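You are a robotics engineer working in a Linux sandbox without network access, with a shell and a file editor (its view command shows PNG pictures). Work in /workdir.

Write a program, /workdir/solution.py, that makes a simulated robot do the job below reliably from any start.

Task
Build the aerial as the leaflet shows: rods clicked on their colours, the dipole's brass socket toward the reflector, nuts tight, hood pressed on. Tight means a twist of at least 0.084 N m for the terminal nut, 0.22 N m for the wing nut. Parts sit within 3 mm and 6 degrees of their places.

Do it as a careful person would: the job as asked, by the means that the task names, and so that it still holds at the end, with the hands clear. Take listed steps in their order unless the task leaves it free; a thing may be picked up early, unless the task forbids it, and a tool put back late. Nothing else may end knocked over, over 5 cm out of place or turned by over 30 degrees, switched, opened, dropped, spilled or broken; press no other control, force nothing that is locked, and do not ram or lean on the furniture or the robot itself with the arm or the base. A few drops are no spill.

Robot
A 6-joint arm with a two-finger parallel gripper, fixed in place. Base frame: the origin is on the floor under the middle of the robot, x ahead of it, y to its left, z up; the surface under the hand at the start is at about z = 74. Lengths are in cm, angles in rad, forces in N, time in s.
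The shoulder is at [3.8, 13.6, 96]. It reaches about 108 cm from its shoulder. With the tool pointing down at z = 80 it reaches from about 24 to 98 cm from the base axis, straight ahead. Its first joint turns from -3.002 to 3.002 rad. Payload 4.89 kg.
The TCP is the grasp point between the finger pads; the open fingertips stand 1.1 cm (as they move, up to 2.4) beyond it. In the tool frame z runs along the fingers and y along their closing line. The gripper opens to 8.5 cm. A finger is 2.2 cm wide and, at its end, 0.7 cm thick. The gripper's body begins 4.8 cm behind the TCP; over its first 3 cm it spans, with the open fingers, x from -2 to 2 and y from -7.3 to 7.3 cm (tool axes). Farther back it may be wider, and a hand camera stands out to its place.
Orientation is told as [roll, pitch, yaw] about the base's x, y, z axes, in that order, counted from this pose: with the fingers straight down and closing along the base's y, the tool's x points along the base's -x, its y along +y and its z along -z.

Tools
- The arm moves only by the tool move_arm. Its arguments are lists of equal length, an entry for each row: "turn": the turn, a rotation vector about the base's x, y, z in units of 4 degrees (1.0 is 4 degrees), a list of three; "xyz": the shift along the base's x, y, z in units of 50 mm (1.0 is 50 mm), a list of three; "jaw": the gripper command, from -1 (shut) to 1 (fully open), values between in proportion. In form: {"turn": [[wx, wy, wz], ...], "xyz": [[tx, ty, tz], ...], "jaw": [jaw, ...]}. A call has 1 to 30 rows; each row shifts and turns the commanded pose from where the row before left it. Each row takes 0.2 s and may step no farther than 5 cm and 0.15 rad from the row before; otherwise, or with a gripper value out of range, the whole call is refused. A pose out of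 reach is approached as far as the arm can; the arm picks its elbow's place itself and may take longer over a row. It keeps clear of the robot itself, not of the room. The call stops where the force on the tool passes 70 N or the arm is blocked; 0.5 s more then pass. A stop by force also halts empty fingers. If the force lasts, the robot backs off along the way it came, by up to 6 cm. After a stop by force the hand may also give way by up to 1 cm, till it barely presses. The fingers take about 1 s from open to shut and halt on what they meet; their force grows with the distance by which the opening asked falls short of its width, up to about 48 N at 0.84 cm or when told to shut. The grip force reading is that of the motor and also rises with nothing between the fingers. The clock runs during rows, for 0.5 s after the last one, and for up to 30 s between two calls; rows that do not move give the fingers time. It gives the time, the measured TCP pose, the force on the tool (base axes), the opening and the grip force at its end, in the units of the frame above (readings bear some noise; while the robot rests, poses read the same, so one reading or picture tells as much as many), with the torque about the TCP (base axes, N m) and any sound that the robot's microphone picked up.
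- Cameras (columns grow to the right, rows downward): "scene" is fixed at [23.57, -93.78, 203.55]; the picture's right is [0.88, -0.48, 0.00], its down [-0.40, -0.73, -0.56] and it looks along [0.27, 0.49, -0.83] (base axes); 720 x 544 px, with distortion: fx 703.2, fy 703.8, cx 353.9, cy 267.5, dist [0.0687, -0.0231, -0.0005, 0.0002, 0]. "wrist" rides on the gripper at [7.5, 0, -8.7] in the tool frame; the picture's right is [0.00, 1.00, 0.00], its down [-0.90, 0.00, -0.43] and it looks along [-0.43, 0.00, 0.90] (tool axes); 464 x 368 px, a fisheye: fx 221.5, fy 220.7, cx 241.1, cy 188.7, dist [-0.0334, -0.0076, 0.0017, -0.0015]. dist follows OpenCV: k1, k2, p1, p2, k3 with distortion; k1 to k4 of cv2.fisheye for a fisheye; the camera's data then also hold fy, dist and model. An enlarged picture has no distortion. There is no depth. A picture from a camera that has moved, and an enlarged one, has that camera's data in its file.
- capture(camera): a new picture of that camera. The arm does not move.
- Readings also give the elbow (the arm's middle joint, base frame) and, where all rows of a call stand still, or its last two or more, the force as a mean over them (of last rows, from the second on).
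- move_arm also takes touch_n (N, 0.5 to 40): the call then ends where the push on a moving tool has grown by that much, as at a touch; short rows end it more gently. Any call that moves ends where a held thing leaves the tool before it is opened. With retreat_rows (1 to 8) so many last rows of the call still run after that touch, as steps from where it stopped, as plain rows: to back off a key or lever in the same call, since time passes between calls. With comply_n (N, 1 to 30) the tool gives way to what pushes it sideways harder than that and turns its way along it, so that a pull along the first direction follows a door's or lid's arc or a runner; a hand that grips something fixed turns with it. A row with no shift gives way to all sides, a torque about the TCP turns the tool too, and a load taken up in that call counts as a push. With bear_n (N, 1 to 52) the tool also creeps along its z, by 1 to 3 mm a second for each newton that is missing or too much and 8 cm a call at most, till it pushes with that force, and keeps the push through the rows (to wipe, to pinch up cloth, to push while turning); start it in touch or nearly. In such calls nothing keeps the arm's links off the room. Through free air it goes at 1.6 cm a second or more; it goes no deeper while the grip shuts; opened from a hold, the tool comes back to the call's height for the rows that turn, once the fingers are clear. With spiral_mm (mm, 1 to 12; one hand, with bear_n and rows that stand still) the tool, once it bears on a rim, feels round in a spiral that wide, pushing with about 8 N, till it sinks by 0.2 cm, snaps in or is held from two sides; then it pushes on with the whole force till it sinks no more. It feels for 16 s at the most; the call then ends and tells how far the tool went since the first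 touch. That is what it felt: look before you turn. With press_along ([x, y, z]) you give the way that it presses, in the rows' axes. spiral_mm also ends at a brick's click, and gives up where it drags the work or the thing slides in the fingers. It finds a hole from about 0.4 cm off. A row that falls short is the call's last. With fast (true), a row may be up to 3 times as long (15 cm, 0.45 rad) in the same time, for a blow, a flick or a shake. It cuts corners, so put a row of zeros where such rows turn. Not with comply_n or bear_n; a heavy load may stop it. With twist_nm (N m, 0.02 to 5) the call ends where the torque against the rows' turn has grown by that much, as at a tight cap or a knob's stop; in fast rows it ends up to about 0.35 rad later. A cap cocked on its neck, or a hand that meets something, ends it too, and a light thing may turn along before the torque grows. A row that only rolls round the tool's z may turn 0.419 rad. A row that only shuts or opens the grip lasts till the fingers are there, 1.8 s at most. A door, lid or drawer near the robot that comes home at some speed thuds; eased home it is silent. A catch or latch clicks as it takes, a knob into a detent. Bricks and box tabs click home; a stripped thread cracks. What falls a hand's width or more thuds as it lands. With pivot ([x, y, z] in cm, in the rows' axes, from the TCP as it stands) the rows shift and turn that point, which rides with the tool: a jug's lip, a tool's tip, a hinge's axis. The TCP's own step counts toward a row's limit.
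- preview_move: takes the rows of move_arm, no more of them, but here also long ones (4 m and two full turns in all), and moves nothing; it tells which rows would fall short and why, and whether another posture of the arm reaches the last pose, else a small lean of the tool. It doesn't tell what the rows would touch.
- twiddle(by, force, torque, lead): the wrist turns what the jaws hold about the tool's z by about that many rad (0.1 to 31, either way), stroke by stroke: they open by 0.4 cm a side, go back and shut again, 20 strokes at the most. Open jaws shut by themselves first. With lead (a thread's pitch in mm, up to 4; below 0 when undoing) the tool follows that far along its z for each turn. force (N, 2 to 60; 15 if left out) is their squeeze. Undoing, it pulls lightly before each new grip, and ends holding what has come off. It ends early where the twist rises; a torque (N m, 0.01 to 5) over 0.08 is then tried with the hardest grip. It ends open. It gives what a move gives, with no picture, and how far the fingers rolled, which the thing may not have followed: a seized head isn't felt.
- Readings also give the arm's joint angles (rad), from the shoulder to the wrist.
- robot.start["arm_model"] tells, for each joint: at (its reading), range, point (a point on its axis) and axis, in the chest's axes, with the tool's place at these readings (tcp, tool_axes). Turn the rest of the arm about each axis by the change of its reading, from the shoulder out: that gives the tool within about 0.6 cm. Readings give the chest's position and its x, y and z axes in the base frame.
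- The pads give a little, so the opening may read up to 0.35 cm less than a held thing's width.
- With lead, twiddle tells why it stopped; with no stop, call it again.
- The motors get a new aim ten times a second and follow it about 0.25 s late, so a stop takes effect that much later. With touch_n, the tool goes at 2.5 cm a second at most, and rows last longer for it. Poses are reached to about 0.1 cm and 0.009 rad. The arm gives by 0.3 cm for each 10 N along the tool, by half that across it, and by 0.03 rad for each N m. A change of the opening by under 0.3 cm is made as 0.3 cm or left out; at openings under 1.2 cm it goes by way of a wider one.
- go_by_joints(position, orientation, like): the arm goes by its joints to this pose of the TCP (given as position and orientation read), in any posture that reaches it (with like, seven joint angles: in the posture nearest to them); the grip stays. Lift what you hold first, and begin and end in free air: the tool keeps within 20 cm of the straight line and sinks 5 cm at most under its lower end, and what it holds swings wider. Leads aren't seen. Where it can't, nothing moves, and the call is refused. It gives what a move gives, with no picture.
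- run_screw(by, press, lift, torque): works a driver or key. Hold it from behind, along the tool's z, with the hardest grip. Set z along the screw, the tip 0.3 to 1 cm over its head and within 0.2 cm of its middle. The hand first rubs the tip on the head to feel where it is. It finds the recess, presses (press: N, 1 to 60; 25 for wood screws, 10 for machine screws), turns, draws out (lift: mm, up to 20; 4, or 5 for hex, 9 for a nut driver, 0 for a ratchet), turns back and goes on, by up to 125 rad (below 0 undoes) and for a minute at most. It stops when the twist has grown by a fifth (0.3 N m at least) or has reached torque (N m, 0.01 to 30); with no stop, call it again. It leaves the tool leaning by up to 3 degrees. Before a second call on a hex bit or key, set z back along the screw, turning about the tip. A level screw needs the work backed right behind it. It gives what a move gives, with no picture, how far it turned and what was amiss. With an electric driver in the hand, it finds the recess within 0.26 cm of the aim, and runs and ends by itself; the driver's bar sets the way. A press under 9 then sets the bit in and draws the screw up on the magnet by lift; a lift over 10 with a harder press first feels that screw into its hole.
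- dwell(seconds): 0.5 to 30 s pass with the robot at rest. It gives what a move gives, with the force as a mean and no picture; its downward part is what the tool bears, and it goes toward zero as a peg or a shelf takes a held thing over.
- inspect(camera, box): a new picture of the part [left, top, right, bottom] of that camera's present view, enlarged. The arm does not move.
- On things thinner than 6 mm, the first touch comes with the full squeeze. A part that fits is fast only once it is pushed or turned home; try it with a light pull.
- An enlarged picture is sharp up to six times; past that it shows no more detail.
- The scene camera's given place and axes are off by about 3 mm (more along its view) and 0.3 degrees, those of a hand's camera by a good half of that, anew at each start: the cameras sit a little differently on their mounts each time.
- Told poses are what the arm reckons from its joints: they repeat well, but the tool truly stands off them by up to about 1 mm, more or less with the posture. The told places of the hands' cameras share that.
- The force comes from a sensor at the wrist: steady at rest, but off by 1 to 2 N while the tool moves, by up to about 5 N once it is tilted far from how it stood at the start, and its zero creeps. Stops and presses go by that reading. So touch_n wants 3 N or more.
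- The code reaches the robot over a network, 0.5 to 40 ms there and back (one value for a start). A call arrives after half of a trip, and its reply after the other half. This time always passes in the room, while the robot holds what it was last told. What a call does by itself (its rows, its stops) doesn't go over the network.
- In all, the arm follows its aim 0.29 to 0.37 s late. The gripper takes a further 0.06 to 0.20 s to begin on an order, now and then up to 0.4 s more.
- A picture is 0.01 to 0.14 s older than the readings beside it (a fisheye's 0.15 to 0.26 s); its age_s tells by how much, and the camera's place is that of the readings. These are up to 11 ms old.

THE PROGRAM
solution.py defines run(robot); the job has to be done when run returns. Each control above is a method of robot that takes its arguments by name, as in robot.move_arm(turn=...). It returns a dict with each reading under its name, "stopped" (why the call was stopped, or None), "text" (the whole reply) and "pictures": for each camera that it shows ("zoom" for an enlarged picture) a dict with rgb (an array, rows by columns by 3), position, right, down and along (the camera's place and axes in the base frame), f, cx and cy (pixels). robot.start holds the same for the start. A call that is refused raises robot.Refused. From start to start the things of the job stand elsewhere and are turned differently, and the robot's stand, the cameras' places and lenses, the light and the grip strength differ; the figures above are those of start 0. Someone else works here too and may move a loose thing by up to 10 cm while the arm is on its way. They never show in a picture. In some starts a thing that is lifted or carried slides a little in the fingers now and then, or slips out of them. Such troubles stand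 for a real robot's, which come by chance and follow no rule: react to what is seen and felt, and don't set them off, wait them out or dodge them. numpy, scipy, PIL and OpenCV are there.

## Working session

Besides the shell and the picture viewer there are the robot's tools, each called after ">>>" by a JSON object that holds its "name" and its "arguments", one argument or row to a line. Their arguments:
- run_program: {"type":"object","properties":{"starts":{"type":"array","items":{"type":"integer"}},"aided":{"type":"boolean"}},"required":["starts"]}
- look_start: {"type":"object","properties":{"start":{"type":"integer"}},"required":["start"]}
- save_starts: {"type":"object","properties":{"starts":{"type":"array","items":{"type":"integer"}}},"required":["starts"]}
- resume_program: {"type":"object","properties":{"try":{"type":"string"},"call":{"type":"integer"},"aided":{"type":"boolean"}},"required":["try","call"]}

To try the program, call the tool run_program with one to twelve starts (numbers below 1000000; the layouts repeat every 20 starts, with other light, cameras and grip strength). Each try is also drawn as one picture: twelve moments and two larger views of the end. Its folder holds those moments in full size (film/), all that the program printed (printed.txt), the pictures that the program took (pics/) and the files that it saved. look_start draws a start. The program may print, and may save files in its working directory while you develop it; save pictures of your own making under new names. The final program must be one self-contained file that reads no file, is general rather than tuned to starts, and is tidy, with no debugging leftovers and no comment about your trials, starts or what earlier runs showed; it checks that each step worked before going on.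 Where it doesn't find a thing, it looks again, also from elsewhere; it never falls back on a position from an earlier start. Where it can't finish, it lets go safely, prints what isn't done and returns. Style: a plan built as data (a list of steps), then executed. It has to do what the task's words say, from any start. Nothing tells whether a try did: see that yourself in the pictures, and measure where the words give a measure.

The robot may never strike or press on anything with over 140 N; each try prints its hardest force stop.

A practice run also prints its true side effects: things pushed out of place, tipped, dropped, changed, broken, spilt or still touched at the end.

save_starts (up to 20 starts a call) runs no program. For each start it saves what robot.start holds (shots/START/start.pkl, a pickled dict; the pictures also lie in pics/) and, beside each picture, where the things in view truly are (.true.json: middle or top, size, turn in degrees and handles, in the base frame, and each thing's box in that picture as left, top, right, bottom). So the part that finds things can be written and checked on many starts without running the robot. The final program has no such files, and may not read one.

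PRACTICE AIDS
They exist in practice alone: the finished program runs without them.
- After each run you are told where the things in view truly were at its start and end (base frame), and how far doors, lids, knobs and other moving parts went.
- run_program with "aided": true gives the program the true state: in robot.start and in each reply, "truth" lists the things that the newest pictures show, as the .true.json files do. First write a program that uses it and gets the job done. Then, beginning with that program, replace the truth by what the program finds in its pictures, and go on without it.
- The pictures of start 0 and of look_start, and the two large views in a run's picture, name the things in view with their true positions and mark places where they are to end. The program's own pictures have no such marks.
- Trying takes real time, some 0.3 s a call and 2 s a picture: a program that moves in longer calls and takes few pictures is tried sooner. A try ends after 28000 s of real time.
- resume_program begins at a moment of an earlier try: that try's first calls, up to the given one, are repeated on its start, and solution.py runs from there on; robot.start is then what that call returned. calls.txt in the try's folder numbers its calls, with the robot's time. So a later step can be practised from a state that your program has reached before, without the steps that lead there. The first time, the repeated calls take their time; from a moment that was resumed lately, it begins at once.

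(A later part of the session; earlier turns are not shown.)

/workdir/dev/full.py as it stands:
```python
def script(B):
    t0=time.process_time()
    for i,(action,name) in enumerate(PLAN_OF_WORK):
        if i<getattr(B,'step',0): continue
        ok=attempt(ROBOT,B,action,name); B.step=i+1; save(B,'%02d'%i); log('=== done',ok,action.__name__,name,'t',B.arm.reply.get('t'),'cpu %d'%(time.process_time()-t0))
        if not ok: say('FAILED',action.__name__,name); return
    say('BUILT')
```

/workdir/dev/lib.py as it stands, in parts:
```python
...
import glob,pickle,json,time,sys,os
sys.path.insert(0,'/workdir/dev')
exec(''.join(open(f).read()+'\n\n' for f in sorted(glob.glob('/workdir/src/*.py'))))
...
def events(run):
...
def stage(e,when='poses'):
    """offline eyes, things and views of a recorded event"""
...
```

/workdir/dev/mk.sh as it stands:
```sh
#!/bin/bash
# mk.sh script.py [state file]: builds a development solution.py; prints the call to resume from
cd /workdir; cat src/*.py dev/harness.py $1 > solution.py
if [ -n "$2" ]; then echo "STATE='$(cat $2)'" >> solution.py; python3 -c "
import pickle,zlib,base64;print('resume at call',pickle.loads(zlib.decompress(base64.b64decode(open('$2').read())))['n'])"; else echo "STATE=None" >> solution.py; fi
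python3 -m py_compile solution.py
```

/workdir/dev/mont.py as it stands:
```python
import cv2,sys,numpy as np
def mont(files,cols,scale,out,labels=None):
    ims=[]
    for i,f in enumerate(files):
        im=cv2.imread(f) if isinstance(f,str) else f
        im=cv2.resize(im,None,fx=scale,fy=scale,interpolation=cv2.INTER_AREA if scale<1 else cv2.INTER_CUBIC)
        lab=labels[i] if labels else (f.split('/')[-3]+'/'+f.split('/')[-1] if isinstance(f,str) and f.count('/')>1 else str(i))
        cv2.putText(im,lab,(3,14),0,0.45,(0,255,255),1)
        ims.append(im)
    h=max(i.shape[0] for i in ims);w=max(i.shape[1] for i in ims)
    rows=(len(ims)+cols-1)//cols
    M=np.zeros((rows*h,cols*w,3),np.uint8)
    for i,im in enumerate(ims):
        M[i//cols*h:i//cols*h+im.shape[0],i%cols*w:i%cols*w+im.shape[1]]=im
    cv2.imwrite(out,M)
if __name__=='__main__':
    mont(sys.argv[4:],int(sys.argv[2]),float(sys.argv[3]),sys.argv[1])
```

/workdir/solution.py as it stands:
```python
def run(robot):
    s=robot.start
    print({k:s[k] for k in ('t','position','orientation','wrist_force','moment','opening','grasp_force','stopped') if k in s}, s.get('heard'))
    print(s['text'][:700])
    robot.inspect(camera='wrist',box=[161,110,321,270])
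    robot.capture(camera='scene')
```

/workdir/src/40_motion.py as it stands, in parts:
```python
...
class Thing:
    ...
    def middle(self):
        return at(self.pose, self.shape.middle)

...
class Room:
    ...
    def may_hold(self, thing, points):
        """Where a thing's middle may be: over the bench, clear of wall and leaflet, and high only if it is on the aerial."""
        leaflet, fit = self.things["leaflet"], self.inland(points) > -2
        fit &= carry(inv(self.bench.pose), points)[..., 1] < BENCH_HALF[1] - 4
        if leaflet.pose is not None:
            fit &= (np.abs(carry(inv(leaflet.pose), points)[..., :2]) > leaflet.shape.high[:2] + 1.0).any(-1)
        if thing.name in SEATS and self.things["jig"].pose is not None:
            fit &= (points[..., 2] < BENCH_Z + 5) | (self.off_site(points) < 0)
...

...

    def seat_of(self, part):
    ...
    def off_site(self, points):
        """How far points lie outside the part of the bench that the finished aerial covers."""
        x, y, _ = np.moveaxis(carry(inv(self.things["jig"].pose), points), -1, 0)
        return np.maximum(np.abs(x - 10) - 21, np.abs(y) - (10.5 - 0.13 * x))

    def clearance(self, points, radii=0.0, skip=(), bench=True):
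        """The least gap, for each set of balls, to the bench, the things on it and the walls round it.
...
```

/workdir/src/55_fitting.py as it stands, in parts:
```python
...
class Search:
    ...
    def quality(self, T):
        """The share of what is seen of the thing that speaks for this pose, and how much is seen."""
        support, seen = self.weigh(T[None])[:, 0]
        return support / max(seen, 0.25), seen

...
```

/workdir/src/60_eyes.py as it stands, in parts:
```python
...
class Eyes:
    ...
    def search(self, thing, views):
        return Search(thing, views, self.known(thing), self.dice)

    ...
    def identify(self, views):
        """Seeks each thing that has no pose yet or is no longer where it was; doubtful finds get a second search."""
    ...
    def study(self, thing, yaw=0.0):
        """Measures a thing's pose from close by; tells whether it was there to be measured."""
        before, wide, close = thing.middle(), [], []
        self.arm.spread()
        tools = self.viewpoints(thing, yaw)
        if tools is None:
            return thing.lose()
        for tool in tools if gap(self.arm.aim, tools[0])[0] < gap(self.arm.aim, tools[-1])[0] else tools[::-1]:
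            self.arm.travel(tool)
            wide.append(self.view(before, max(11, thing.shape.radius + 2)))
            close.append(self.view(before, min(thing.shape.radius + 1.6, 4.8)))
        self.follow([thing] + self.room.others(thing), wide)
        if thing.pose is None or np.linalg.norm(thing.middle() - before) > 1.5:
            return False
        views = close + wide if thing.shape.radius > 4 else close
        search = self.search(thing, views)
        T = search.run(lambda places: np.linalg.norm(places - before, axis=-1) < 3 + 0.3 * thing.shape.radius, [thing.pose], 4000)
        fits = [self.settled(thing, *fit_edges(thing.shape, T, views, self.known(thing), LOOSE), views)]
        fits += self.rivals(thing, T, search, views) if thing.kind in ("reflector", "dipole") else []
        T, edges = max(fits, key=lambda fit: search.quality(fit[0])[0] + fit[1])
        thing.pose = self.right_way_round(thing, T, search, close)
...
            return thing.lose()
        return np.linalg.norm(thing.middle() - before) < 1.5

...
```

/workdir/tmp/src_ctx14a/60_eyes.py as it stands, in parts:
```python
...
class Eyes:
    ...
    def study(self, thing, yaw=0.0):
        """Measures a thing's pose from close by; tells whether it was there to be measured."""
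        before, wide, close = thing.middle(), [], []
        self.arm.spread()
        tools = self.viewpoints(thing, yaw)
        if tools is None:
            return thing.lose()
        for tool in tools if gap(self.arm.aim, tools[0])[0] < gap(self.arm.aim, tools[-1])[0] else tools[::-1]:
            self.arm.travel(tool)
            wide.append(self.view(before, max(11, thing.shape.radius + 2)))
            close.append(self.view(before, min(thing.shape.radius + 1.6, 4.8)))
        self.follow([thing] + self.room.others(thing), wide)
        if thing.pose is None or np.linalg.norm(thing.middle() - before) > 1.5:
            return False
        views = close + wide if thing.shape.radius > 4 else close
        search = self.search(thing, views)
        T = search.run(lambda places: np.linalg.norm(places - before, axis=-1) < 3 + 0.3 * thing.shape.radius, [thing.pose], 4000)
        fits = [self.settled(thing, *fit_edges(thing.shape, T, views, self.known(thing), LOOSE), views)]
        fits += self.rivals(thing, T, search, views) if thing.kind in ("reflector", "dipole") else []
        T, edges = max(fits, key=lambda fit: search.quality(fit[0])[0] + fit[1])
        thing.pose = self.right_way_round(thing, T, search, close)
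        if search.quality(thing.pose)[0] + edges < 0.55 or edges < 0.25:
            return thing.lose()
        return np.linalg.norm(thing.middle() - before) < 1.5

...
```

```bash
cd /workdir && cat > tmp/e1.py <<'E'
import sys; sys.path.insert(0,'/workdir/dev'); from ed import *
sub('''            fit &= (points[..., 2] < BENCH_Z + 5) | (self.off_site(points) < 0)
        return fit
''','''            fit &= (points[..., 2] < BENCH_Z + 5) | (self.off_site(points) < 0)
        return fit & ~self.buried(thing, points)

    def buried(self, thing, points):
        """Where a nut's middle would be inside another thing, whose shaded sides may pass for it."""
        if not thing.kind.endswith("nut") or not len(points):
            return np.zeros(len(points), bool)
        return self.clearance(points[:, None], 0.0, (thing,), bench=False) < -0.15
''')
sub('''        if search.quality(thing.pose)[0] + edges < 0.55 or edges < 0.25:
''','''        if search.quality(thing.pose)[0] + edges < 0.55 or edges < 0.25 or self.room.buried(thing, thing.middle()[None])[0]:
''')
E
python3 tmp/e1.py; cat > dev/t86.py <<'E'
# offline replay of surveys and the studies after them: t86.py run calls...
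exec(open('/workdir/dev/lib.py').read())
np.set_printoptions(precision=2,suppress=True)
class A:
    aim=np.eye(4)
    def spread(s): pass
    def travel(s,T): pass
run='runs/'+sys.argv[1]
for e in events(run):
    if e['what']=='survey':
        for seed in range(3):
            E,TH,V=stage(e,'poses'); E.dice=np.random.default_rng(seed); gone=[t for t in TH.values() if t.pose is None]; t0=time.time(); E.identify(V)
            print('survey',e['n'],[(t.name,None if t.pose is None else (t.middle(),np.array(E.search(t,V).quality(t.pose)))) for t in gone],'was',[None if e['after'][t.name] is None else at(e['after'][t.name],t.shape.middle) for t in gone],'%.1fs'%(time.time()-t0))
    if e['what']=='study' and str(e['n']) in sys.argv[2:]:
        E,TH,V=stage(e,'poses'); t=TH[e['name']]; it=iter(V); E.arm=A(); E.viewpoints=lambda *a:np.array([np.eye(4)]*3); E.view=lambda *a:next(it)
        print('study',e['n'],t.name,E.study(t),None if t.pose is None else t.middle())
E
timeout 400 python3 dev/t86.py 082_start1040 454 472 526 574
```

```text
survey 434 [('blue rod', (array([60.53, 14.91, 75.56]), array([0.47, 2.59]))), ('second nut', (array([55.78, 25.15, 75.05]), array([0.36, 2.23])))] was [array([60.37, 14.88, 75.64]), array([55.81, 25.17, 75.05])] 3.9s
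survey 434 [('blue rod', (array([60.39, 14.8 , 75.5 ]), array([0.46, 2.59]))), ('second nut', (array([55.77, 25.16, 75.16]), array([0.33, 2.31])))] was [array([60.37, 14.88, 75.64]), array([55.81, 25.17, 75.05])] 2.8s
survey 434 [('blue rod', (array([60.38, 14.86, 75.67]), array([0.48, 2.67]))), ('second nut', (array([55.8 , 25.19, 75.15]), array([0.33, 2.31])))] was [array([60.37, 14.88, 75.64]), array([55.81, 25.17, 75.05])] 2.7s
study 454 second nut None None
study 472 second nut None None
study 526 second nut None None
survey 554 [('second nut', (array([ 51.81, -34.97,  74.85]), array([0.26, 2.38])))] was [array([ 51.77, -34.91,  74.85])] 0.9s
survey 554 [('second nut', (array([55.81, 25.05, 75.37]), array([0.43, 1.74])))] was [array([ 51.77, -34.91,  74.85])] 1.0s
survey 554 [('second nut', (array([ 51.78, -34.9 ,  74.85]), array([0.27, 2.33])))] was [array([ 51.77, -34.91,  74.85])] 1.1s
study 574 second nut True [ 51.77 -34.84  74.85]
```

```bash
cd /workdir && cp -r src tmp/src_ctx14b && dev/mk.sh dev/full.py
```

```text
(no output)
```

>>> {"name": "run_program", "arguments": {
  "starts": [1036,1042,1043,1044,1045,1046]
}}

```text
start 1036: the program ran to its end; ended at 1324 s after 879 calls; force stops 0; side effects: none; picture: runs/084_start1036/film.png
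truly, at the start (base frame, cm): 
truly, at the end (base frame, cm): reflector bar middle [63.0, -37.8, 79.8], turned 45.0 degrees; wing nut middle [63.0, -37.8, 81.7], turned 42.0 degrees; folded dipole middle [57.8, -43.0, 81.0], turned -135.0 degrees; weather hood middle [57.5, -43.3, 83.1], turned 45.0 degrees; director rod middle [52.9, -47.9, 80.3], turned -135.0 degrees; director rod middle [49.0, -51.8, 80.3], turned 45.0 degrees; director rod middle [45.1, -55.7, 80.3], turned 45.0 degrees; director rod middle [41.2, -59.6, 80.3], turned 45.0 degrees; director rod middle [37.3, -63.5, 80.3], turned 45.0 degrees; short batten middle [23.8, -67.8, 75.2], turned -128.0 degrees; narrow board middle [16.8, -82.8, 74.4], turned -139.0 degrees; leaflet middle [72.8, -69.1, 87.3], turned -134.0 degrees
 879 BUILT

start 1042: the program ran to its end; ended at 1324 s after 855 calls; force stops 0; side effects: none; picture: runs/084_start1042/film.png
truly, at the start (base frame, cm): reflector bar middle [43.0, -41.6, 75.0], turned -178.0 degrees; balun board middle [86.3, -29.4, 74.6], turned -152.0 degrees; wing nut middle [47.5, -22.8, 74.7], turned 133.0 degrees; folded dipole middle [62.4, -31.6, 76.1], turned 40.0 degrees; terminal nut middle [49.4, -29.5, 74.6], turned -51.0 degrees; terminal nut middle [51.7, -10.0, 74.6], turned 105.0 degrees; weather hood middle [61.4, -55.3, 75.4], turned 109.0 degrees; director rod middle [46.5, 13.1, 75.0], turned -90.0 degrees; director rod middle [44.7, 24.5, 75.0], turned -93.0 degrees; director rod middle [62.1, 18.4, 75.0], turned 147.0 degrees; director rod middle [54.1, 3.3, 75.0], turned -151.0 degrees; director rod middle [61.8, 45.4, 75.0], turned -125.0 degrees; long batten middle [55.9, 28.6, 75.2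], turned -86.0 degrees; leaflet middle [84.4, 4.0, 87.3], turned -84.0 degrees
truly, at the end (base frame, cm): reflector bar middle [61.3, 12.7, 79.8], turned -90.0 degrees; wing nut middle [61.3, 12.8, 81.7], turned 87.0 degrees; folded dipole middle [61.3, 5.5, 81.0], turned -90.0 degrees; weather hood middle [61.3, 5.0, 83.1], turned 90.0 degrees; director rod middle [61.3, -1.5, 80.3], turned 91.0 degrees; director rod middle [61.3, -7.0, 80.3], turned 90.0 degrees; director rod middle [61.3, -12.5, 80.3], turned 90.0 degrees; director rod middle [61.3, -18.0, 80.3], turned 91.0 degrees; director rod middle [61.3, -23.5, 80.3], turned -90.0 degrees; short batten middle [56.2, -35.1, 75.2], turned -93.0 degrees; narrow board middle [58.3, -46.8, 74.4], turned -90.0 degrees; leaflet middle [84.4, 4.0, 87.3], turned -84.0 degrees
 320 SETBACK the dipole slipped out of the fingers op [4.22, 4.22, 3.33, 3.33]
click_on, dipole: the dipole slipped out of the fingers
 855 BUILT

start 1043: the program ran to its end; ended at 1352 s after 930 calls; force stops 0; side effects: none; picture: runs/084_start1043/film.png
truly, at the start (base frame, cm): reflector bar middle [58.3, -15.3, 75.0], turned 1.0 degrees; balun board middle [64.2, -18.2, 74.6], turned 103.0 degrees; wing nut middle [96.2, -26.6, 74.7], turned -54.0 degrees; folded dipole middle [89.4, 10.0, 76.1], turned -4.0 degrees; terminal nut middle [95.5, 5.7, 74.6], turned 45.0 degrees; terminal nut middle [89.7, -5.0, 74.6], turned -137.0 degrees; weather hood middle [75.9, -27.8, 76.2], turned 38.0 degrees; director rod middle [66.9, 23.4, 75.0], turned -60.0 degrees; director rod middle [89.2, 34.4, 75.0], turned 165.0 degrees; director rod middle [79.6, 24.7, 75.6], turned -24.0 degrees; director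 rod middle [63.6, 69.6, 75.0], turned 92.0 degrees; director rod middle [67.2, 37.2, 75.0], turned -104.0 degrees
truly, at the end (base frame, cm): reflector bar middle [81.3, 37.7, 79.8], turned 90.0 degrees; wing nut middle [81.3, 37.8, 81.7], turned 81.0 degrees; folded dipole middle [81.3, 30.5, 81.0], turned -90.0 degrees; weather hood middle [81.3, 30.0, 83.1], turned 90.0 degrees; director rod middle [81.3, 23.5, 80.3], turned -90.0 degrees; director rod middle [81.3, 18.0, 80.3], turned -90.0 degrees; director rod middle [81.3, 12.5, 80.3], turned 89.0 degrees; director rod middle [81.3, 7.0, 80.3], turned -90.0 degrees; director rod middle [81.3, 1.5, 80.3], turned 90.0 degrees; short batten middle [77.8, -10.0, 75.2], turned -90.0 degrees; narrow board middle [77.3, -25.8, 74.4], turned -93.0 degrees; leaflet middle [113.2, 23.3, 87.3], turned -81.0 degrees
 133 SETBACK the fingers did not close on the orange rod as they should op [3.56, 1.64, 3.56, 3.56]
make_room, reflector: the fingers did not close on the orange rod as they should
 930 BUILT

start 1044: the program ran to its end; ended at 1286 s after 845 calls; force stops 0; side effects: none; picture: runs/084_start1044/film.png
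truly, at the start (base frame, cm): reflector bar middle [39.8, -60.2, 75.0], turned 167.0 degrees; balun board middle [65.0, -30.9, 74.6], turned -80.0 degrees; wing nut middle [40.5, -24.6, 74.7], turned 86.0 degrees; folded dipole middle [56.1, -60.1, 76.1], turned 78.0 degrees; terminal nut middle [63.7, -14.6, 74.6], turned -151.0 degrees; terminal nut middle [73.4, -39.0, 74.6], turned 24.0 degrees; weather hood middle [63.0, -22.1, 75.8], turned 123.0 degrees; director rod middle [43.4, 18.4, 75.0], turned -138.0 degrees; director rod middle [53.9, 42.4, 75.0], turned 125.0 degrees; director rod middle [43.9, -13.7, 75.0], turned 175.0 degrees; director rod middle [65.7, 14.5, 75.0], turned 171.0 degrees; director rod middle [37.2, 2.9, 75.0], turned -33.0 degrees; short batten middle [52.8, -40.0, 75.2], turned -90.0 degrees
truly, at the end (base frame, cm): reflector bar middle [56.3, 7.8, 79.8], turned -90.0 degrees; wing nut middle [56.3, 7.8, 81.7], turned 73.0 degrees; folded dipole middle [56.3, 0.5, 81.0], turned -90.0 degrees; weather hood middle [56.3, 0.0, 83.1], turned 90.0 degrees; director rod middle [56.3, -6.5, 80.3], turned 90.0 degrees; director rod middle [56.3, -12.0, 80.3], turned 90.0 degrees; director rod middle [56.3, -17.5, 80.3], turned -91.0 degrees; director rod middle [56.3, -23.0, 80.3], turned 90.0 degrees; director rod middle [56.3, -28.5, 80.3], turned 90.0 degrees; short batten middle [52.8, -40.0, 75.2], turned -90.0 degrees; narrow board middle [53.3, -51.8, 74.4], turned -90.0 degrees; leaflet middle [85.9, 2.2, 87.3], turned -83.0 degrees
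 845 BUILT

start 1045: the program ran to its end; ended at 1327 s after 868 calls; force stops 0; side effects: none; picture: runs/084_start1045/film.png
truly, at the start (base frame, cm): reflector bar middle [69.0, 24.5, 75.6], turned -67.0 degrees; balun board middle [59.0, 6.6, 74.6], turned 42.0 degrees; wing nut middle [72.7, 0.1, 74.7], turned -92.0 degrees; folded dipole middle [81.5, -12.7, 76.3], turned 96.0 degrees; terminal nut middle [61.0, -9.5, 74.6], turned 165.0 degrees; terminal nut middle [55.6, -2.6, 74.6], turned -134.0 degrees; weather hood middle [77.2, -32.5, 75.4], turned 118.0 degrees; director rod middle [59.9, 35.7, 75.0], turned -113.0 degrees; director rod middle [53.3, 51.1, 75.0], turned -21.0 degrees; director rod middle [86.4, 19.8, 75.0], turned 173.0 degrees; director rod middle [78.9, 53.8, 75.0], turned -62.0 degrees; director rod middle [68.6, 67.8, 75.0], turned 88.0 degrees
truly, at the end (base frame, cm): reflector bar middle [71.3, 37.9, 79.8], turned -90.0 degrees; wing nut middle [71.3, 37.8, 81.7], turned -74.0 degrees; folded dipole middle [71.3, 30.5, 81.0], turned -91.0 degrees; weather hood middle [71.3, 30.0, 83.1], turned 89.0 degrees; director rod middle [71.3, 23.5, 80.3], turned 90.0 degrees; director rod middle [71.3, 18.0, 80.3], turned -90.0 degrees; director rod middle [71.3, 12.5, 80.3], turned -90.0 degrees; director rod middle [71.3, 7.0, 80.3], turned -90.0 degrees; director rod middle [71.3, 1.5, 80.3], turned 90.0 degrees; short batten middle [74.8, -11.0, 75.2], turned -87.0 degrees; narrow board middle [68.3, -21.8, 74.4], turned -90.0 degrees; leaflet middle [103.3, 24.1, 87.3], turned -87.0 degrees
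 534 SETBACK the hood has moved op [None, 5.25, 5.25, None]
click_on, hood: the hood has moved
 868 BUILT

start 1046: the program ran to its end; ended at 1247 s after 784 calls; force stops 0; side effects: none; picture: runs/084_start1046/film.png
truly, at the start (base frame, cm): reflector bar middle [59.6, -38.6, 75.9], turned 71.0 degrees; balun board middle [46.3, -60.9, 74.6], turned -74.0 degrees; wing nut middle [48.0, -47.3, 74.7], turned 178.0 degrees; folded dipole middle [45.7, -19.3, 76.1], turned 152.0 degrees; terminal nut middle [70.0, -55.1, 75.4], turned -37.0 degrees; terminal nut middle [39.8, -40.5, 74.6], turned 95.0 degrees; weather hood middle [72.4, -64.8, 75.4], turned 9.0 degrees; director rod middle [49.0, 2.6, 75.0], turned -53.0 degrees; director rod middle [48.8, 37.1, 75.0], turned 60.0 degrees; director rod middle [67.4, 12.5, 75.0], turned 124.0 degrees; director rod middle [72.3, 2.4, 75.0], turned 125.0 degrees; director rod middle [58.0, 28.1, 76.7], turned -85.0 degrees; long batten middle [58.4, 23.6, 75.2], turned -85.0 degrees
truly, at the end (base frame, cm): reflector bar middle [61.3, 7.8, 79.8], turned 90.0 degrees; wing nut middle [61.3, 7.8, 81.7], turned -101.0 degrees; folded dipole middle [61.3, 0.5, 81.0], turned -90.0 degrees; weather hood middle [61.3, 0.0, 83.1], turned 90.0 degrees; director rod middle [61.3, -6.5, 80.3], turned -90.0 degrees; director rod middle [61.3, -12.0, 80.3], turned 90.0 degrees; director rod middle [61.3, -17.5, 80.3], turned 91.0 degrees; director rod middle [61.3, -23.0, 80.3], turned -90.0 degrees; director rod middle [61.3, -28.5, 80.3], turned -91.0 degrees; short batten middle [62.1, -39.6, 75.2], turned -114.0 degrees; narrow board middle [61.5, -52.8, 74.4], turned -90.0 degrees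; leaflet middle [91.7, -13.9, 87.3], turned -93.0 degrees
 784 BUILT
```

```bash
cd /workdir && ls src dev && wc -l src/*.py && cat dev/final.sh
```

```text
dev:
at.py
base0.py
collect.py
drop.py
e1.py
ed.py
exp0.py
fetch.py
final.sh
full.py
harness.py
hide.py
l.sh
last.sh
lib.py
meas.py
misaim.py
mk.sh
mont.py
offs.py
peek.py
picks.py
r1.py
s1.py
s2.py
s3.py
s4.py
s5.py
s6.py
s_drag.py
s_miss.py
s_prev.py
s_wing.py
s_wing2.py
step.py
step2.py
steps.py
t1.py
t10.py
t11.py
t12.py
t13.py
t14.py
t15.py
t16.py
t17.py
t18.py
t19.py
t2.py
t20.py
t21.py
t22.py
t23.py
t24.py
t25.py
t26.py
t27.py
t28.py
t29.py
t3.py
t30.py
t31.py
t32.py
t33.py
t34.py
t35.py
t36.py
t37.py
t38.py
t39.py
t4.py
t40.py
t41.py
t42.py
t43.py
t44.py
t45.py
t46.py
t47.py
t48.py
t49.py
t5.py
t50.py
t51.py
t52.py
t53.py
t54.py
t55.py
t56.py
t57.py
t58.py
t59.py
t6.py
t60.py
t61.py
t62.py
t63.py
t64.py
t65.py
t66.py
t67.py
t68.py
t69.py
t7.py
t70.py
t71.py
t72.py
t73.py
t74.py
t75.py
t76.py
t77.py
t78.py
t79.py
t8.py
t80.py
t81.py
t82.py
t83.py
t84.py
t85.py
t86.py
t9.py
top.py
two.sh
upto.py
z.py

src:
10_geometry.py
20_shapes.py
30_arm.py
40_motion.py
50_pictures.py
55_fitting.py
60_eyes.py
65_planning.py
70_handling.py
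80_building.py
90_plan.py
    96 src/10_geometry.py
   226 src/20_shapes.py
   138 src/30_arm.py
   271 src/40_motion.py
   175 src/50_pictures.py
   273 src/55_fitting.py
   332 src/60_eyes.py
   413 src/65_planning.py
   154 src/70_handling.py
   194 src/80_building.py
    39 src/90_plan.py
  2311 total
#!/bin/bash
# builds the clean solution.py, with two blank lines between the sections
cd /workdir; python3 - <<'P'
import glob
open('solution.py','w').write('\n\n\n'.join(open(f).read().strip('\n') for f in sorted(glob.glob('src/*.py')))+'\n')
P
python3 -m py_compile solution.py; wc -l solution.py; awk '{ if (length($0)>m) m=length($0) } END { print "longest line", m }' solution.py; md5sum solution.py
```

```bash
cd /workdir && dev/final.sh && python3 - <<'P'
import ast,re,collections
src=open('solution.py').read()
t=ast.parse(src)
names=collections.Counter(re.findall(r'[A-Za-z_][A-Za-z_0-9]*',src))
defs=[]
for n in ast.walk(t):
    if isinstance(n,(ast.FunctionDef,ast.ClassDef)): defs.append(n.name)
for n in t.body:
    if isinstance(n,ast.Assign):
        for x in n.targets:
            for y in ast.walk(x):
                if isinstance(y,ast.Name): defs.append(y.id)
    if isinstance(n,(ast.Import,ast.ImportFrom)):
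        for a in n.names: defs.append((a.asname or a.name).split('.')[0])
print('unused',[d for d in defs if names[d]<2 and not d.startswith('__')])
print([l for l in src.splitlines() if re.search(r'open\(|pickle|truth|TODO|debug|start ?\d|run \d|trial',l)])
print([l.strip() for l in src.splitlines() if 'print(' in l])
P
sed -n 1,39p src/90_plan.py
```

```text
2327 solution.py
longest line 138
1e50fd6e951dec820d2b0268f69296b1  solution.py
unused []
['    def to_open(self, thing):', '        arm, way = self.arm, self.planner.to_open(thing)']
['print("%s, %s: %s" % (action.__name__, name, trouble))', 'print("Not done:", "; ".join("%s, %s" % (a.__name__, n) for a, n in PLAN_OF_WORK[index:-1]))', 'print("The aerial is built.")']
# ---------------------------------------------------------------- the plan

PLAN_OF_WORK = [
    (Builder.find, "jig"),
    (Builder.make_room, "reflector"),
    (Builder.lay_on, "reflector"),
    (Builder.screw_on, "wing nut"),
    (Builder.make_room, "dipole"),
    (Builder.click_on, "dipole"),
    (Builder.lay_on, "balun"),
    (Builder.screw_on, "first nut"),
    (Builder.screw_on, "second nut"),
    (Builder.click_on, "hood"),
    *((action, colour + " rod") for colour in ROD_LENGTHS for action in (Builder.make_room, Builder.click_on)),
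    (Builder.withdraw, "jig"),
]
ATTEMPTS = 12


def attempt(robot, builder, action, name):
    """Carries out a step, trying anew after a setback; tells whether it was done."""
    for _ in range(ATTEMPTS):
        try:
            builder.hands.free()
            action(builder, builder.things[name])
            return True
        except (Setback, robot.Refused) as trouble:
            print("%s, %s: %s" % (action.__name__, name, trouble))
    return False


def run(robot):
    builder = Builder(robot)
    for index, (action, name) in enumerate(PLAN_OF_WORK):
        if not attempt(robot, builder, action, name):
            print("Not done:", "; ".join("%s, %s" % (a.__name__, n) for a, n in PLAN_OF_WORK[index:-1]))
            attempt(robot, builder, *PLAN_OF_WORK[-1])
            return
    print("The aerial is built.")
```

>>> {"name": "run_program", "arguments": {
  "starts": [1047,1048,1049,1050,1051,1052]
}}

```text
start 1047: the program ran to its end; ended at 1287 s after 859 calls; force stops 0; side effects: none; picture: runs/085_start1047/film.png
truly, at the start (base frame, cm): reflector bar middle [60.5, 21.7, 75.6], turned -172.0 degrees; balun board middle [77.8, -11.6, 75.2], turned -142.0 degrees; wing nut middle [94.1, -4.6, 74.7], turned -43.0 degrees; folded dipole middle [94.9, 14.7, 76.1], turned -173.0 degrees; terminal nut middle [92.1, -8.0, 74.6], turned -138.0 degrees; terminal nut middle [62.1, -3.4, 74.6], turned 158.0 degrees; weather hood middle [69.3, -7.0, 75.4], turned -102.0 degrees; director rod middle [46.1, 28.4, 75.0], turned -73.0 degrees; director rod middle [16.8, 62.6, 75.0], turned 161.0 degrees; director rod middle [54.9, 44.8, 75.0], turned -12.0 degrees; director rod middle [43.1, 61.9, 75.0], turned 126.0 degrees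; director rod middle [37.3, 36.2, 75.0], turned -25.0 degrees; short batten middle [76.2, 5.5, 75.2], turned -45.0 degrees
truly, at the end (base frame, cm): reflector bar middle [44.9, 41.8, 79.8], turned -45.0 degrees; wing nut middle [44.9, 41.8, 81.7], turned -61.0 degrees; folded dipole middle [50.1, 36.6, 81.0], turned -45.0 degrees; weather hood middle [50.4, 36.3, 83.1], turned -45.0 degrees; director rod middle [55.0, 31.7, 80.3], turned 135.0 degrees; director rod middle [58.9, 27.8, 80.3], turned -45.0 degrees; director rod middle [62.8, 23.9, 80.3], turned -45.0 degrees; director rod middle [66.7, 20.0, 80.3], turned 135.0 degrees; director rod middle [70.6, 16.1, 80.3], turned 135.0 degrees; short batten middle [76.2, 5.5, 75.2], turned -45.0 degrees; narrow board middle [87.7, -1.6, 74.4], turned -44.0 degrees; leaflet middle [77.0, 50.5, 87.3], turned -46.0 degrees
make_room, reflector: the blue rod has moved
screw_on, second nut: the second nut slipped out of the fingers
The aerial is built.

start 1048: the program ran to its end; ended at 1500 s after 976 calls; force stops 0; side effects: none; picture: runs/085_start1048/film.png
truly, at the start (base frame, cm): reflector bar middle [69.6, -50.8, 75.0], turned 57.0 degrees; balun board middle [54.3, -62.5, 75.1], turned 130.0 degrees; wing nut middle [61.0, -62.0, 74.7], turned 50.0 degrees; folded dipole middle [45.1, -18.7, 76.1], turned 145.0 degrees; terminal nut middle [35.9, -43.4, 74.6], turned -121.0 degrees; terminal nut middle [37.5, -48.7, 74.6], turned 175.0 degrees; weather hood middle [37.2, -65.7, 75.4], turned -15.0 degrees; director rod middle [68.6, -4.2, 75.0], turned 21.0 degrees; director rod middle [50.3, 35.0, 75.0], turned 121.0 degrees; director rod middle [58.5, 20.9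, 75.0], turned 48.0 degrees; director rod middle [47.0, 2.2, 75.0], turned 91.0 degrees; director rod middle [42.4, 21.7, 75.0], turned -131.0 degrees; long batten middle [49.1, 22.0, 75.2], turned -70.0 degrees; leaflet middle [88.1, -11.3, 87.3], turned -90.0 degrees
truly, at the end (base frame, cm): reflector bar middle [56.3, 2.8, 79.8], turned 90.0 degrees; wing nut middle [56.3, 2.8, 81.7], turned 85.0 degrees; folded dipole middle [56.3, -4.5, 81.0], turned -90.0 degrees; weather hood middle [56.3, -5.0, 83.1], turned 90.0 degrees; director rod middle [56.3, -11.5, 80.3], turned 90.0 degrees; director rod middle [56.3, -17.0, 80.3], turned -90.0 degrees; director rod middle [56.3, -22.5, 80.3], turned -90.0 degrees; director rod middle [56.3, -28.0, 80.3], turned 90.0 degrees; director rod middle [56.3, -33.5, 80.3], turned 90.0 degrees; short batten middle [52.8, -45.0, 75.2], turned -90.0 degrees; narrow board middle [56.3, -57.9, 74.4], turned -83.0 degrees; leaflet middle [88.1, -11.3, 87.3], turned -90.0 degrees
screw_on, wing nut: the wing nut won't stand up
The aerial is built.

start 1049: the program ran to its end; ended at 1336 s after 891 calls; force stops 0; side effects: none; picture: runs/085_start1049/film.png
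truly, at the start (base frame, cm): reflector bar middle [72.1, -20.4, 75.0], turned 118.0 degrees; balun board middle [75.0, -32.6, 74.6], turned 165.0 degrees; wing nut middle [54.9, -32.7, 74.7], turned -26.0 degrees; folded dipole middle [56.7, -45.4, 76.4], turned 120.0 degrees; terminal nut middle [81.7, -37.4, 74.6], turned 139.0 degrees; terminal nut middle [68.7, -58.3, 74.6], turned -47.0 degrees; weather hood middle [74.0, -60.1, 75.4], turned 180.0 degrees; director rod middle [63.5, 11.0, 75.0], turned -84.0 degrees; director rod middle [63.2, 37.1, 75.0], turned -55.0 degrees; director rod middle [77.2, 25.3, 75.0], turned -18.0 degrees; director rod middle [71.8, -2.3, 75.0], turned 65.0 degrees; director rod middle [61.8, 27.3, 75.0], turned 162.0 degrees; narrow board middle [63.3, -51.9, 74.4], turned -90.0 degrees; short batten middle [64.8, -40.8, 75.2], turned -93.0 degrees
truly, at the end (base frame, cm): reflector bar middle [66.3, 7.8, 79.8], turned 90.0 degrees; wing nut middle [66.3, 7.8, 81.7], turned 86.0 degrees; folded dipole middle [66.3, 0.5, 81.0], turned -89.0 degrees; weather hood middle [66.3, 0.0, 83.1], turned -89.0 degrees; director rod middle [66.3, -6.5, 80.3], turned 90.0 degrees; director rod middle [66.3, -12.0, 80.3], turned 90.0 degrees; director rod middle [66.3, -17.5, 80.3], turned 90.0 degrees; director rod middle [66.3, -23.0, 80.3], turned -90.0 degrees; director rod middle [66.3, -28.5, 80.3], turned -90.0 degrees; short batten middle [64.8, -40.8, 75.2], turned -93.0 degrees; narrow board middle [63.3, -51.9, 74.4], turned -90.0 degrees; leaflet middle [97.2, -5.8, 87.3], turned -83.0 degrees
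The aerial is built.

start 1050: the program ran to its end; ended at 1341 s after 884 calls; force stops 0; side effects: none; picture: runs/085_start1050/film.png
truly, at the start (base frame, cm): reflector bar middle [70.2, -53.8, 75.0], turned 177.0 degrees; balun board middle [64.3, -26.0, 74.6], turned 159.0 degrees; wing nut middle [35.7, -24.4, 74.7], turned -30.0 degrees; folded dipole middle [47.1, -45.4, 76.8], turned -91.0 degrees; terminal nut middle [46.1, -27.4, 74.6], turned -110.0 degrees; terminal nut middle [48.9, -22.4, 74.6], turned -17.0 degrees; weather hood middle [68.8, -13.8, 75.4], turned 132.0 degrees; director rod middle [46.2, 5.1, 75.0], turned 0.0 degrees; director rod middle [68.7, 22.0, 75.0], turned 146.0 degrees; director rod middle [64.6, 1.1, 75.0], turned 149.0 degrees; director rod middle [58.7, 38.6, 75.0], turned -82.0 degrees; director rod middle [37.4, 0.8, 75.0], turned 170.0 degrees; long batten middle [61.5, 21.8, 75.2], turned -105.0 degrees
truly, at the end (base frame, cm): reflector bar middle [56.3, 7.7, 79.8], turned -90.0 degrees; wing nut middle [56.3, 7.8, 81.7], turned 75.0 degrees; folded dipole middle [56.3, 0.5, 81.0], turned -89.0 degrees; weather hood middle [56.3, 0.0, 83.1], turned 91.0 degrees; director rod middle [56.3, -6.5, 80.3], turned 90.0 degrees; director rod middle [56.3, -12.0, 80.3], turned -90.0 degrees; director rod middle [56.3, -17.5, 80.3], turned -90.0 degrees; director rod middle [56.3, -23.0, 80.3], turned 90.0 degrees; director rod middle [56.3, -28.5, 80.3], turned -89.0 degrees; short batten middle [50.9, -39.0, 75.2], turned -89.0 degrees; narrow board middle [53.3, -51.8, 74.4], turned -90.0 degrees; leaflet middle [89.6, -6.2, 87.3], turned -90.0 degrees
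click_on, green rod: the green rod slipped out of the fingers
The aerial is built.

start 1051: the program ran to its end; ended at 1285 s after 837 calls; force stops 0; side effects: none; picture: runs/085_start1051/film.png
truly, at the start (base frame, cm): 
truly, at the end (base frame, cm): reflector bar middle [56.3, 7.9, 79.8], turned -90.0 degrees; wing nut middle [56.3, 7.8, 81.7], turned 58.0 degrees; folded dipole middle [56.3, 0.5, 81.0], turned -90.0 degrees; weather hood middle [56.3, 0.0, 83.1], turned 90.0 degrees; director rod middle [56.3, -6.5, 80.3], turned 90.0 degrees; director rod middle [56.3, -12.0, 80.3], turned 90.0 degrees; director rod middle [56.3, -17.5, 80.3], turned -90.0 degrees; director rod middle [56.3, -23.0, 80.3], turned 90.0 degrees; director rod middle [56.3, -28.5, 80.3], turned 90.0 degrees; short batten middle [59.2, -36.1, 75.2], turned -72.0 degrees; narrow board middle [57.8, -48.9, 74.4], turned -87.0 degrees; leaflet middle [89.7, -6.2, 87.3], turned -91.0 degrees
The aerial is built.

start 1052: the program ran to its end; ended at 1456 s after 987 calls; force stops 0; side effects: none; picture: runs/085_start1052/film.png
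truly, at the start (base frame, cm): 
truly, at the end (base frame, cm): reflector bar middle [56.3, 7.7, 79.8], turned 90.0 degrees; wing nut middle [56.3, 7.8, 81.7], turned 75.0 degrees; folded dipole middle [56.3, 0.5, 81.0], turned -90.0 degrees; weather hood middle [56.3, 0.0, 83.1], turned 90.0 degrees; director rod middle [56.3, -6.5, 80.3], turned -90.0 degrees; director rod middle [56.3, -12.0, 80.3], turned 90.0 degrees; director rod middle [56.3, -17.5, 80.3], turned 90.0 degrees; director rod middle [56.3, -23.0, 80.3], turned -90.0 degrees; director rod middle [56.3, -28.5, 80.3], turned 90.0 degrees; short batten middle [52.8, -40.0, 75.2], turned -90.0 degrees; narrow board middle [52.2, -51.6, 74.4], turned -87.0 degrees; leaflet middle [89.2, -4.6, 87.3], turned -87.0 degrees
lay_on, reflector: the reflector slipped out of the fingers
screw_on, wing nut: the thread does not take the wing nut
click_on, dipole: the dipole slipped out of the fingers
click_on, dipole: the dipole does not click
The aerial is built.
```

View /workdir/runs/085_start1052/film.png

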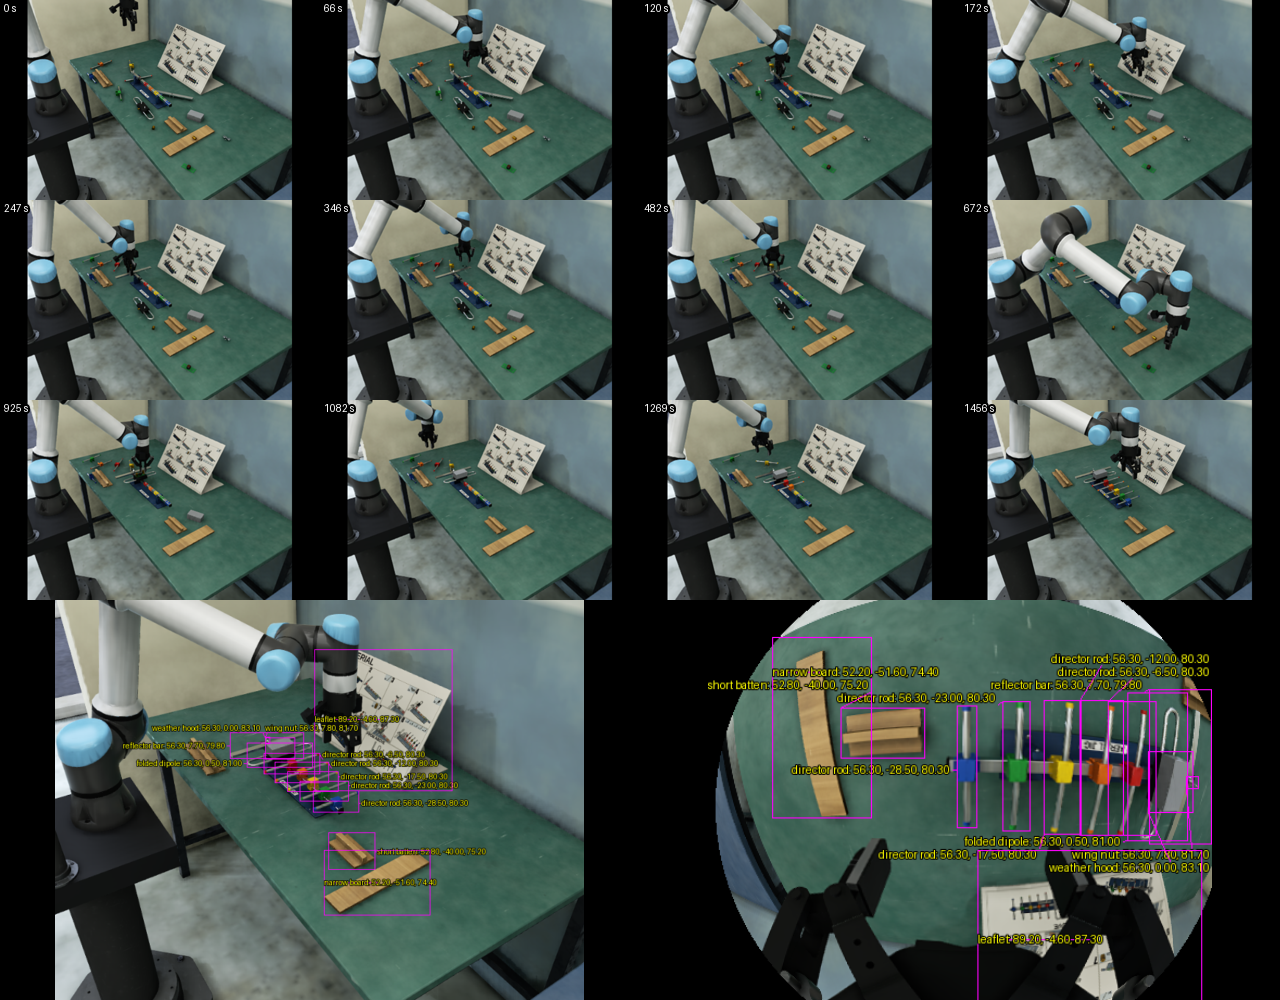

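```bash
cd /workdir && cp solution.py tmp/clean_v4.py && ls runs/085_start1052 && cat runs/085_start1052/printed.txt && head -5 runs/085_start1052/calls.txt | cut -c1-200
```

```text
calls.txt
film
film.png
pics
printed.txt
solution.py
lay_on, reflector: the reflector slipped out of the fingers
screw_on, wing nut: the thread does not take the wing nut
click_on, dipole: the dipole slipped out of the fingers
click_on, dipole: the dipole does not click
The aerial is built.
1 1.8 s move_arm
2 3.4 s move_arm
3 3.4 s inspect
4 5.9 s move_arm
5 5.9 s inspect
```

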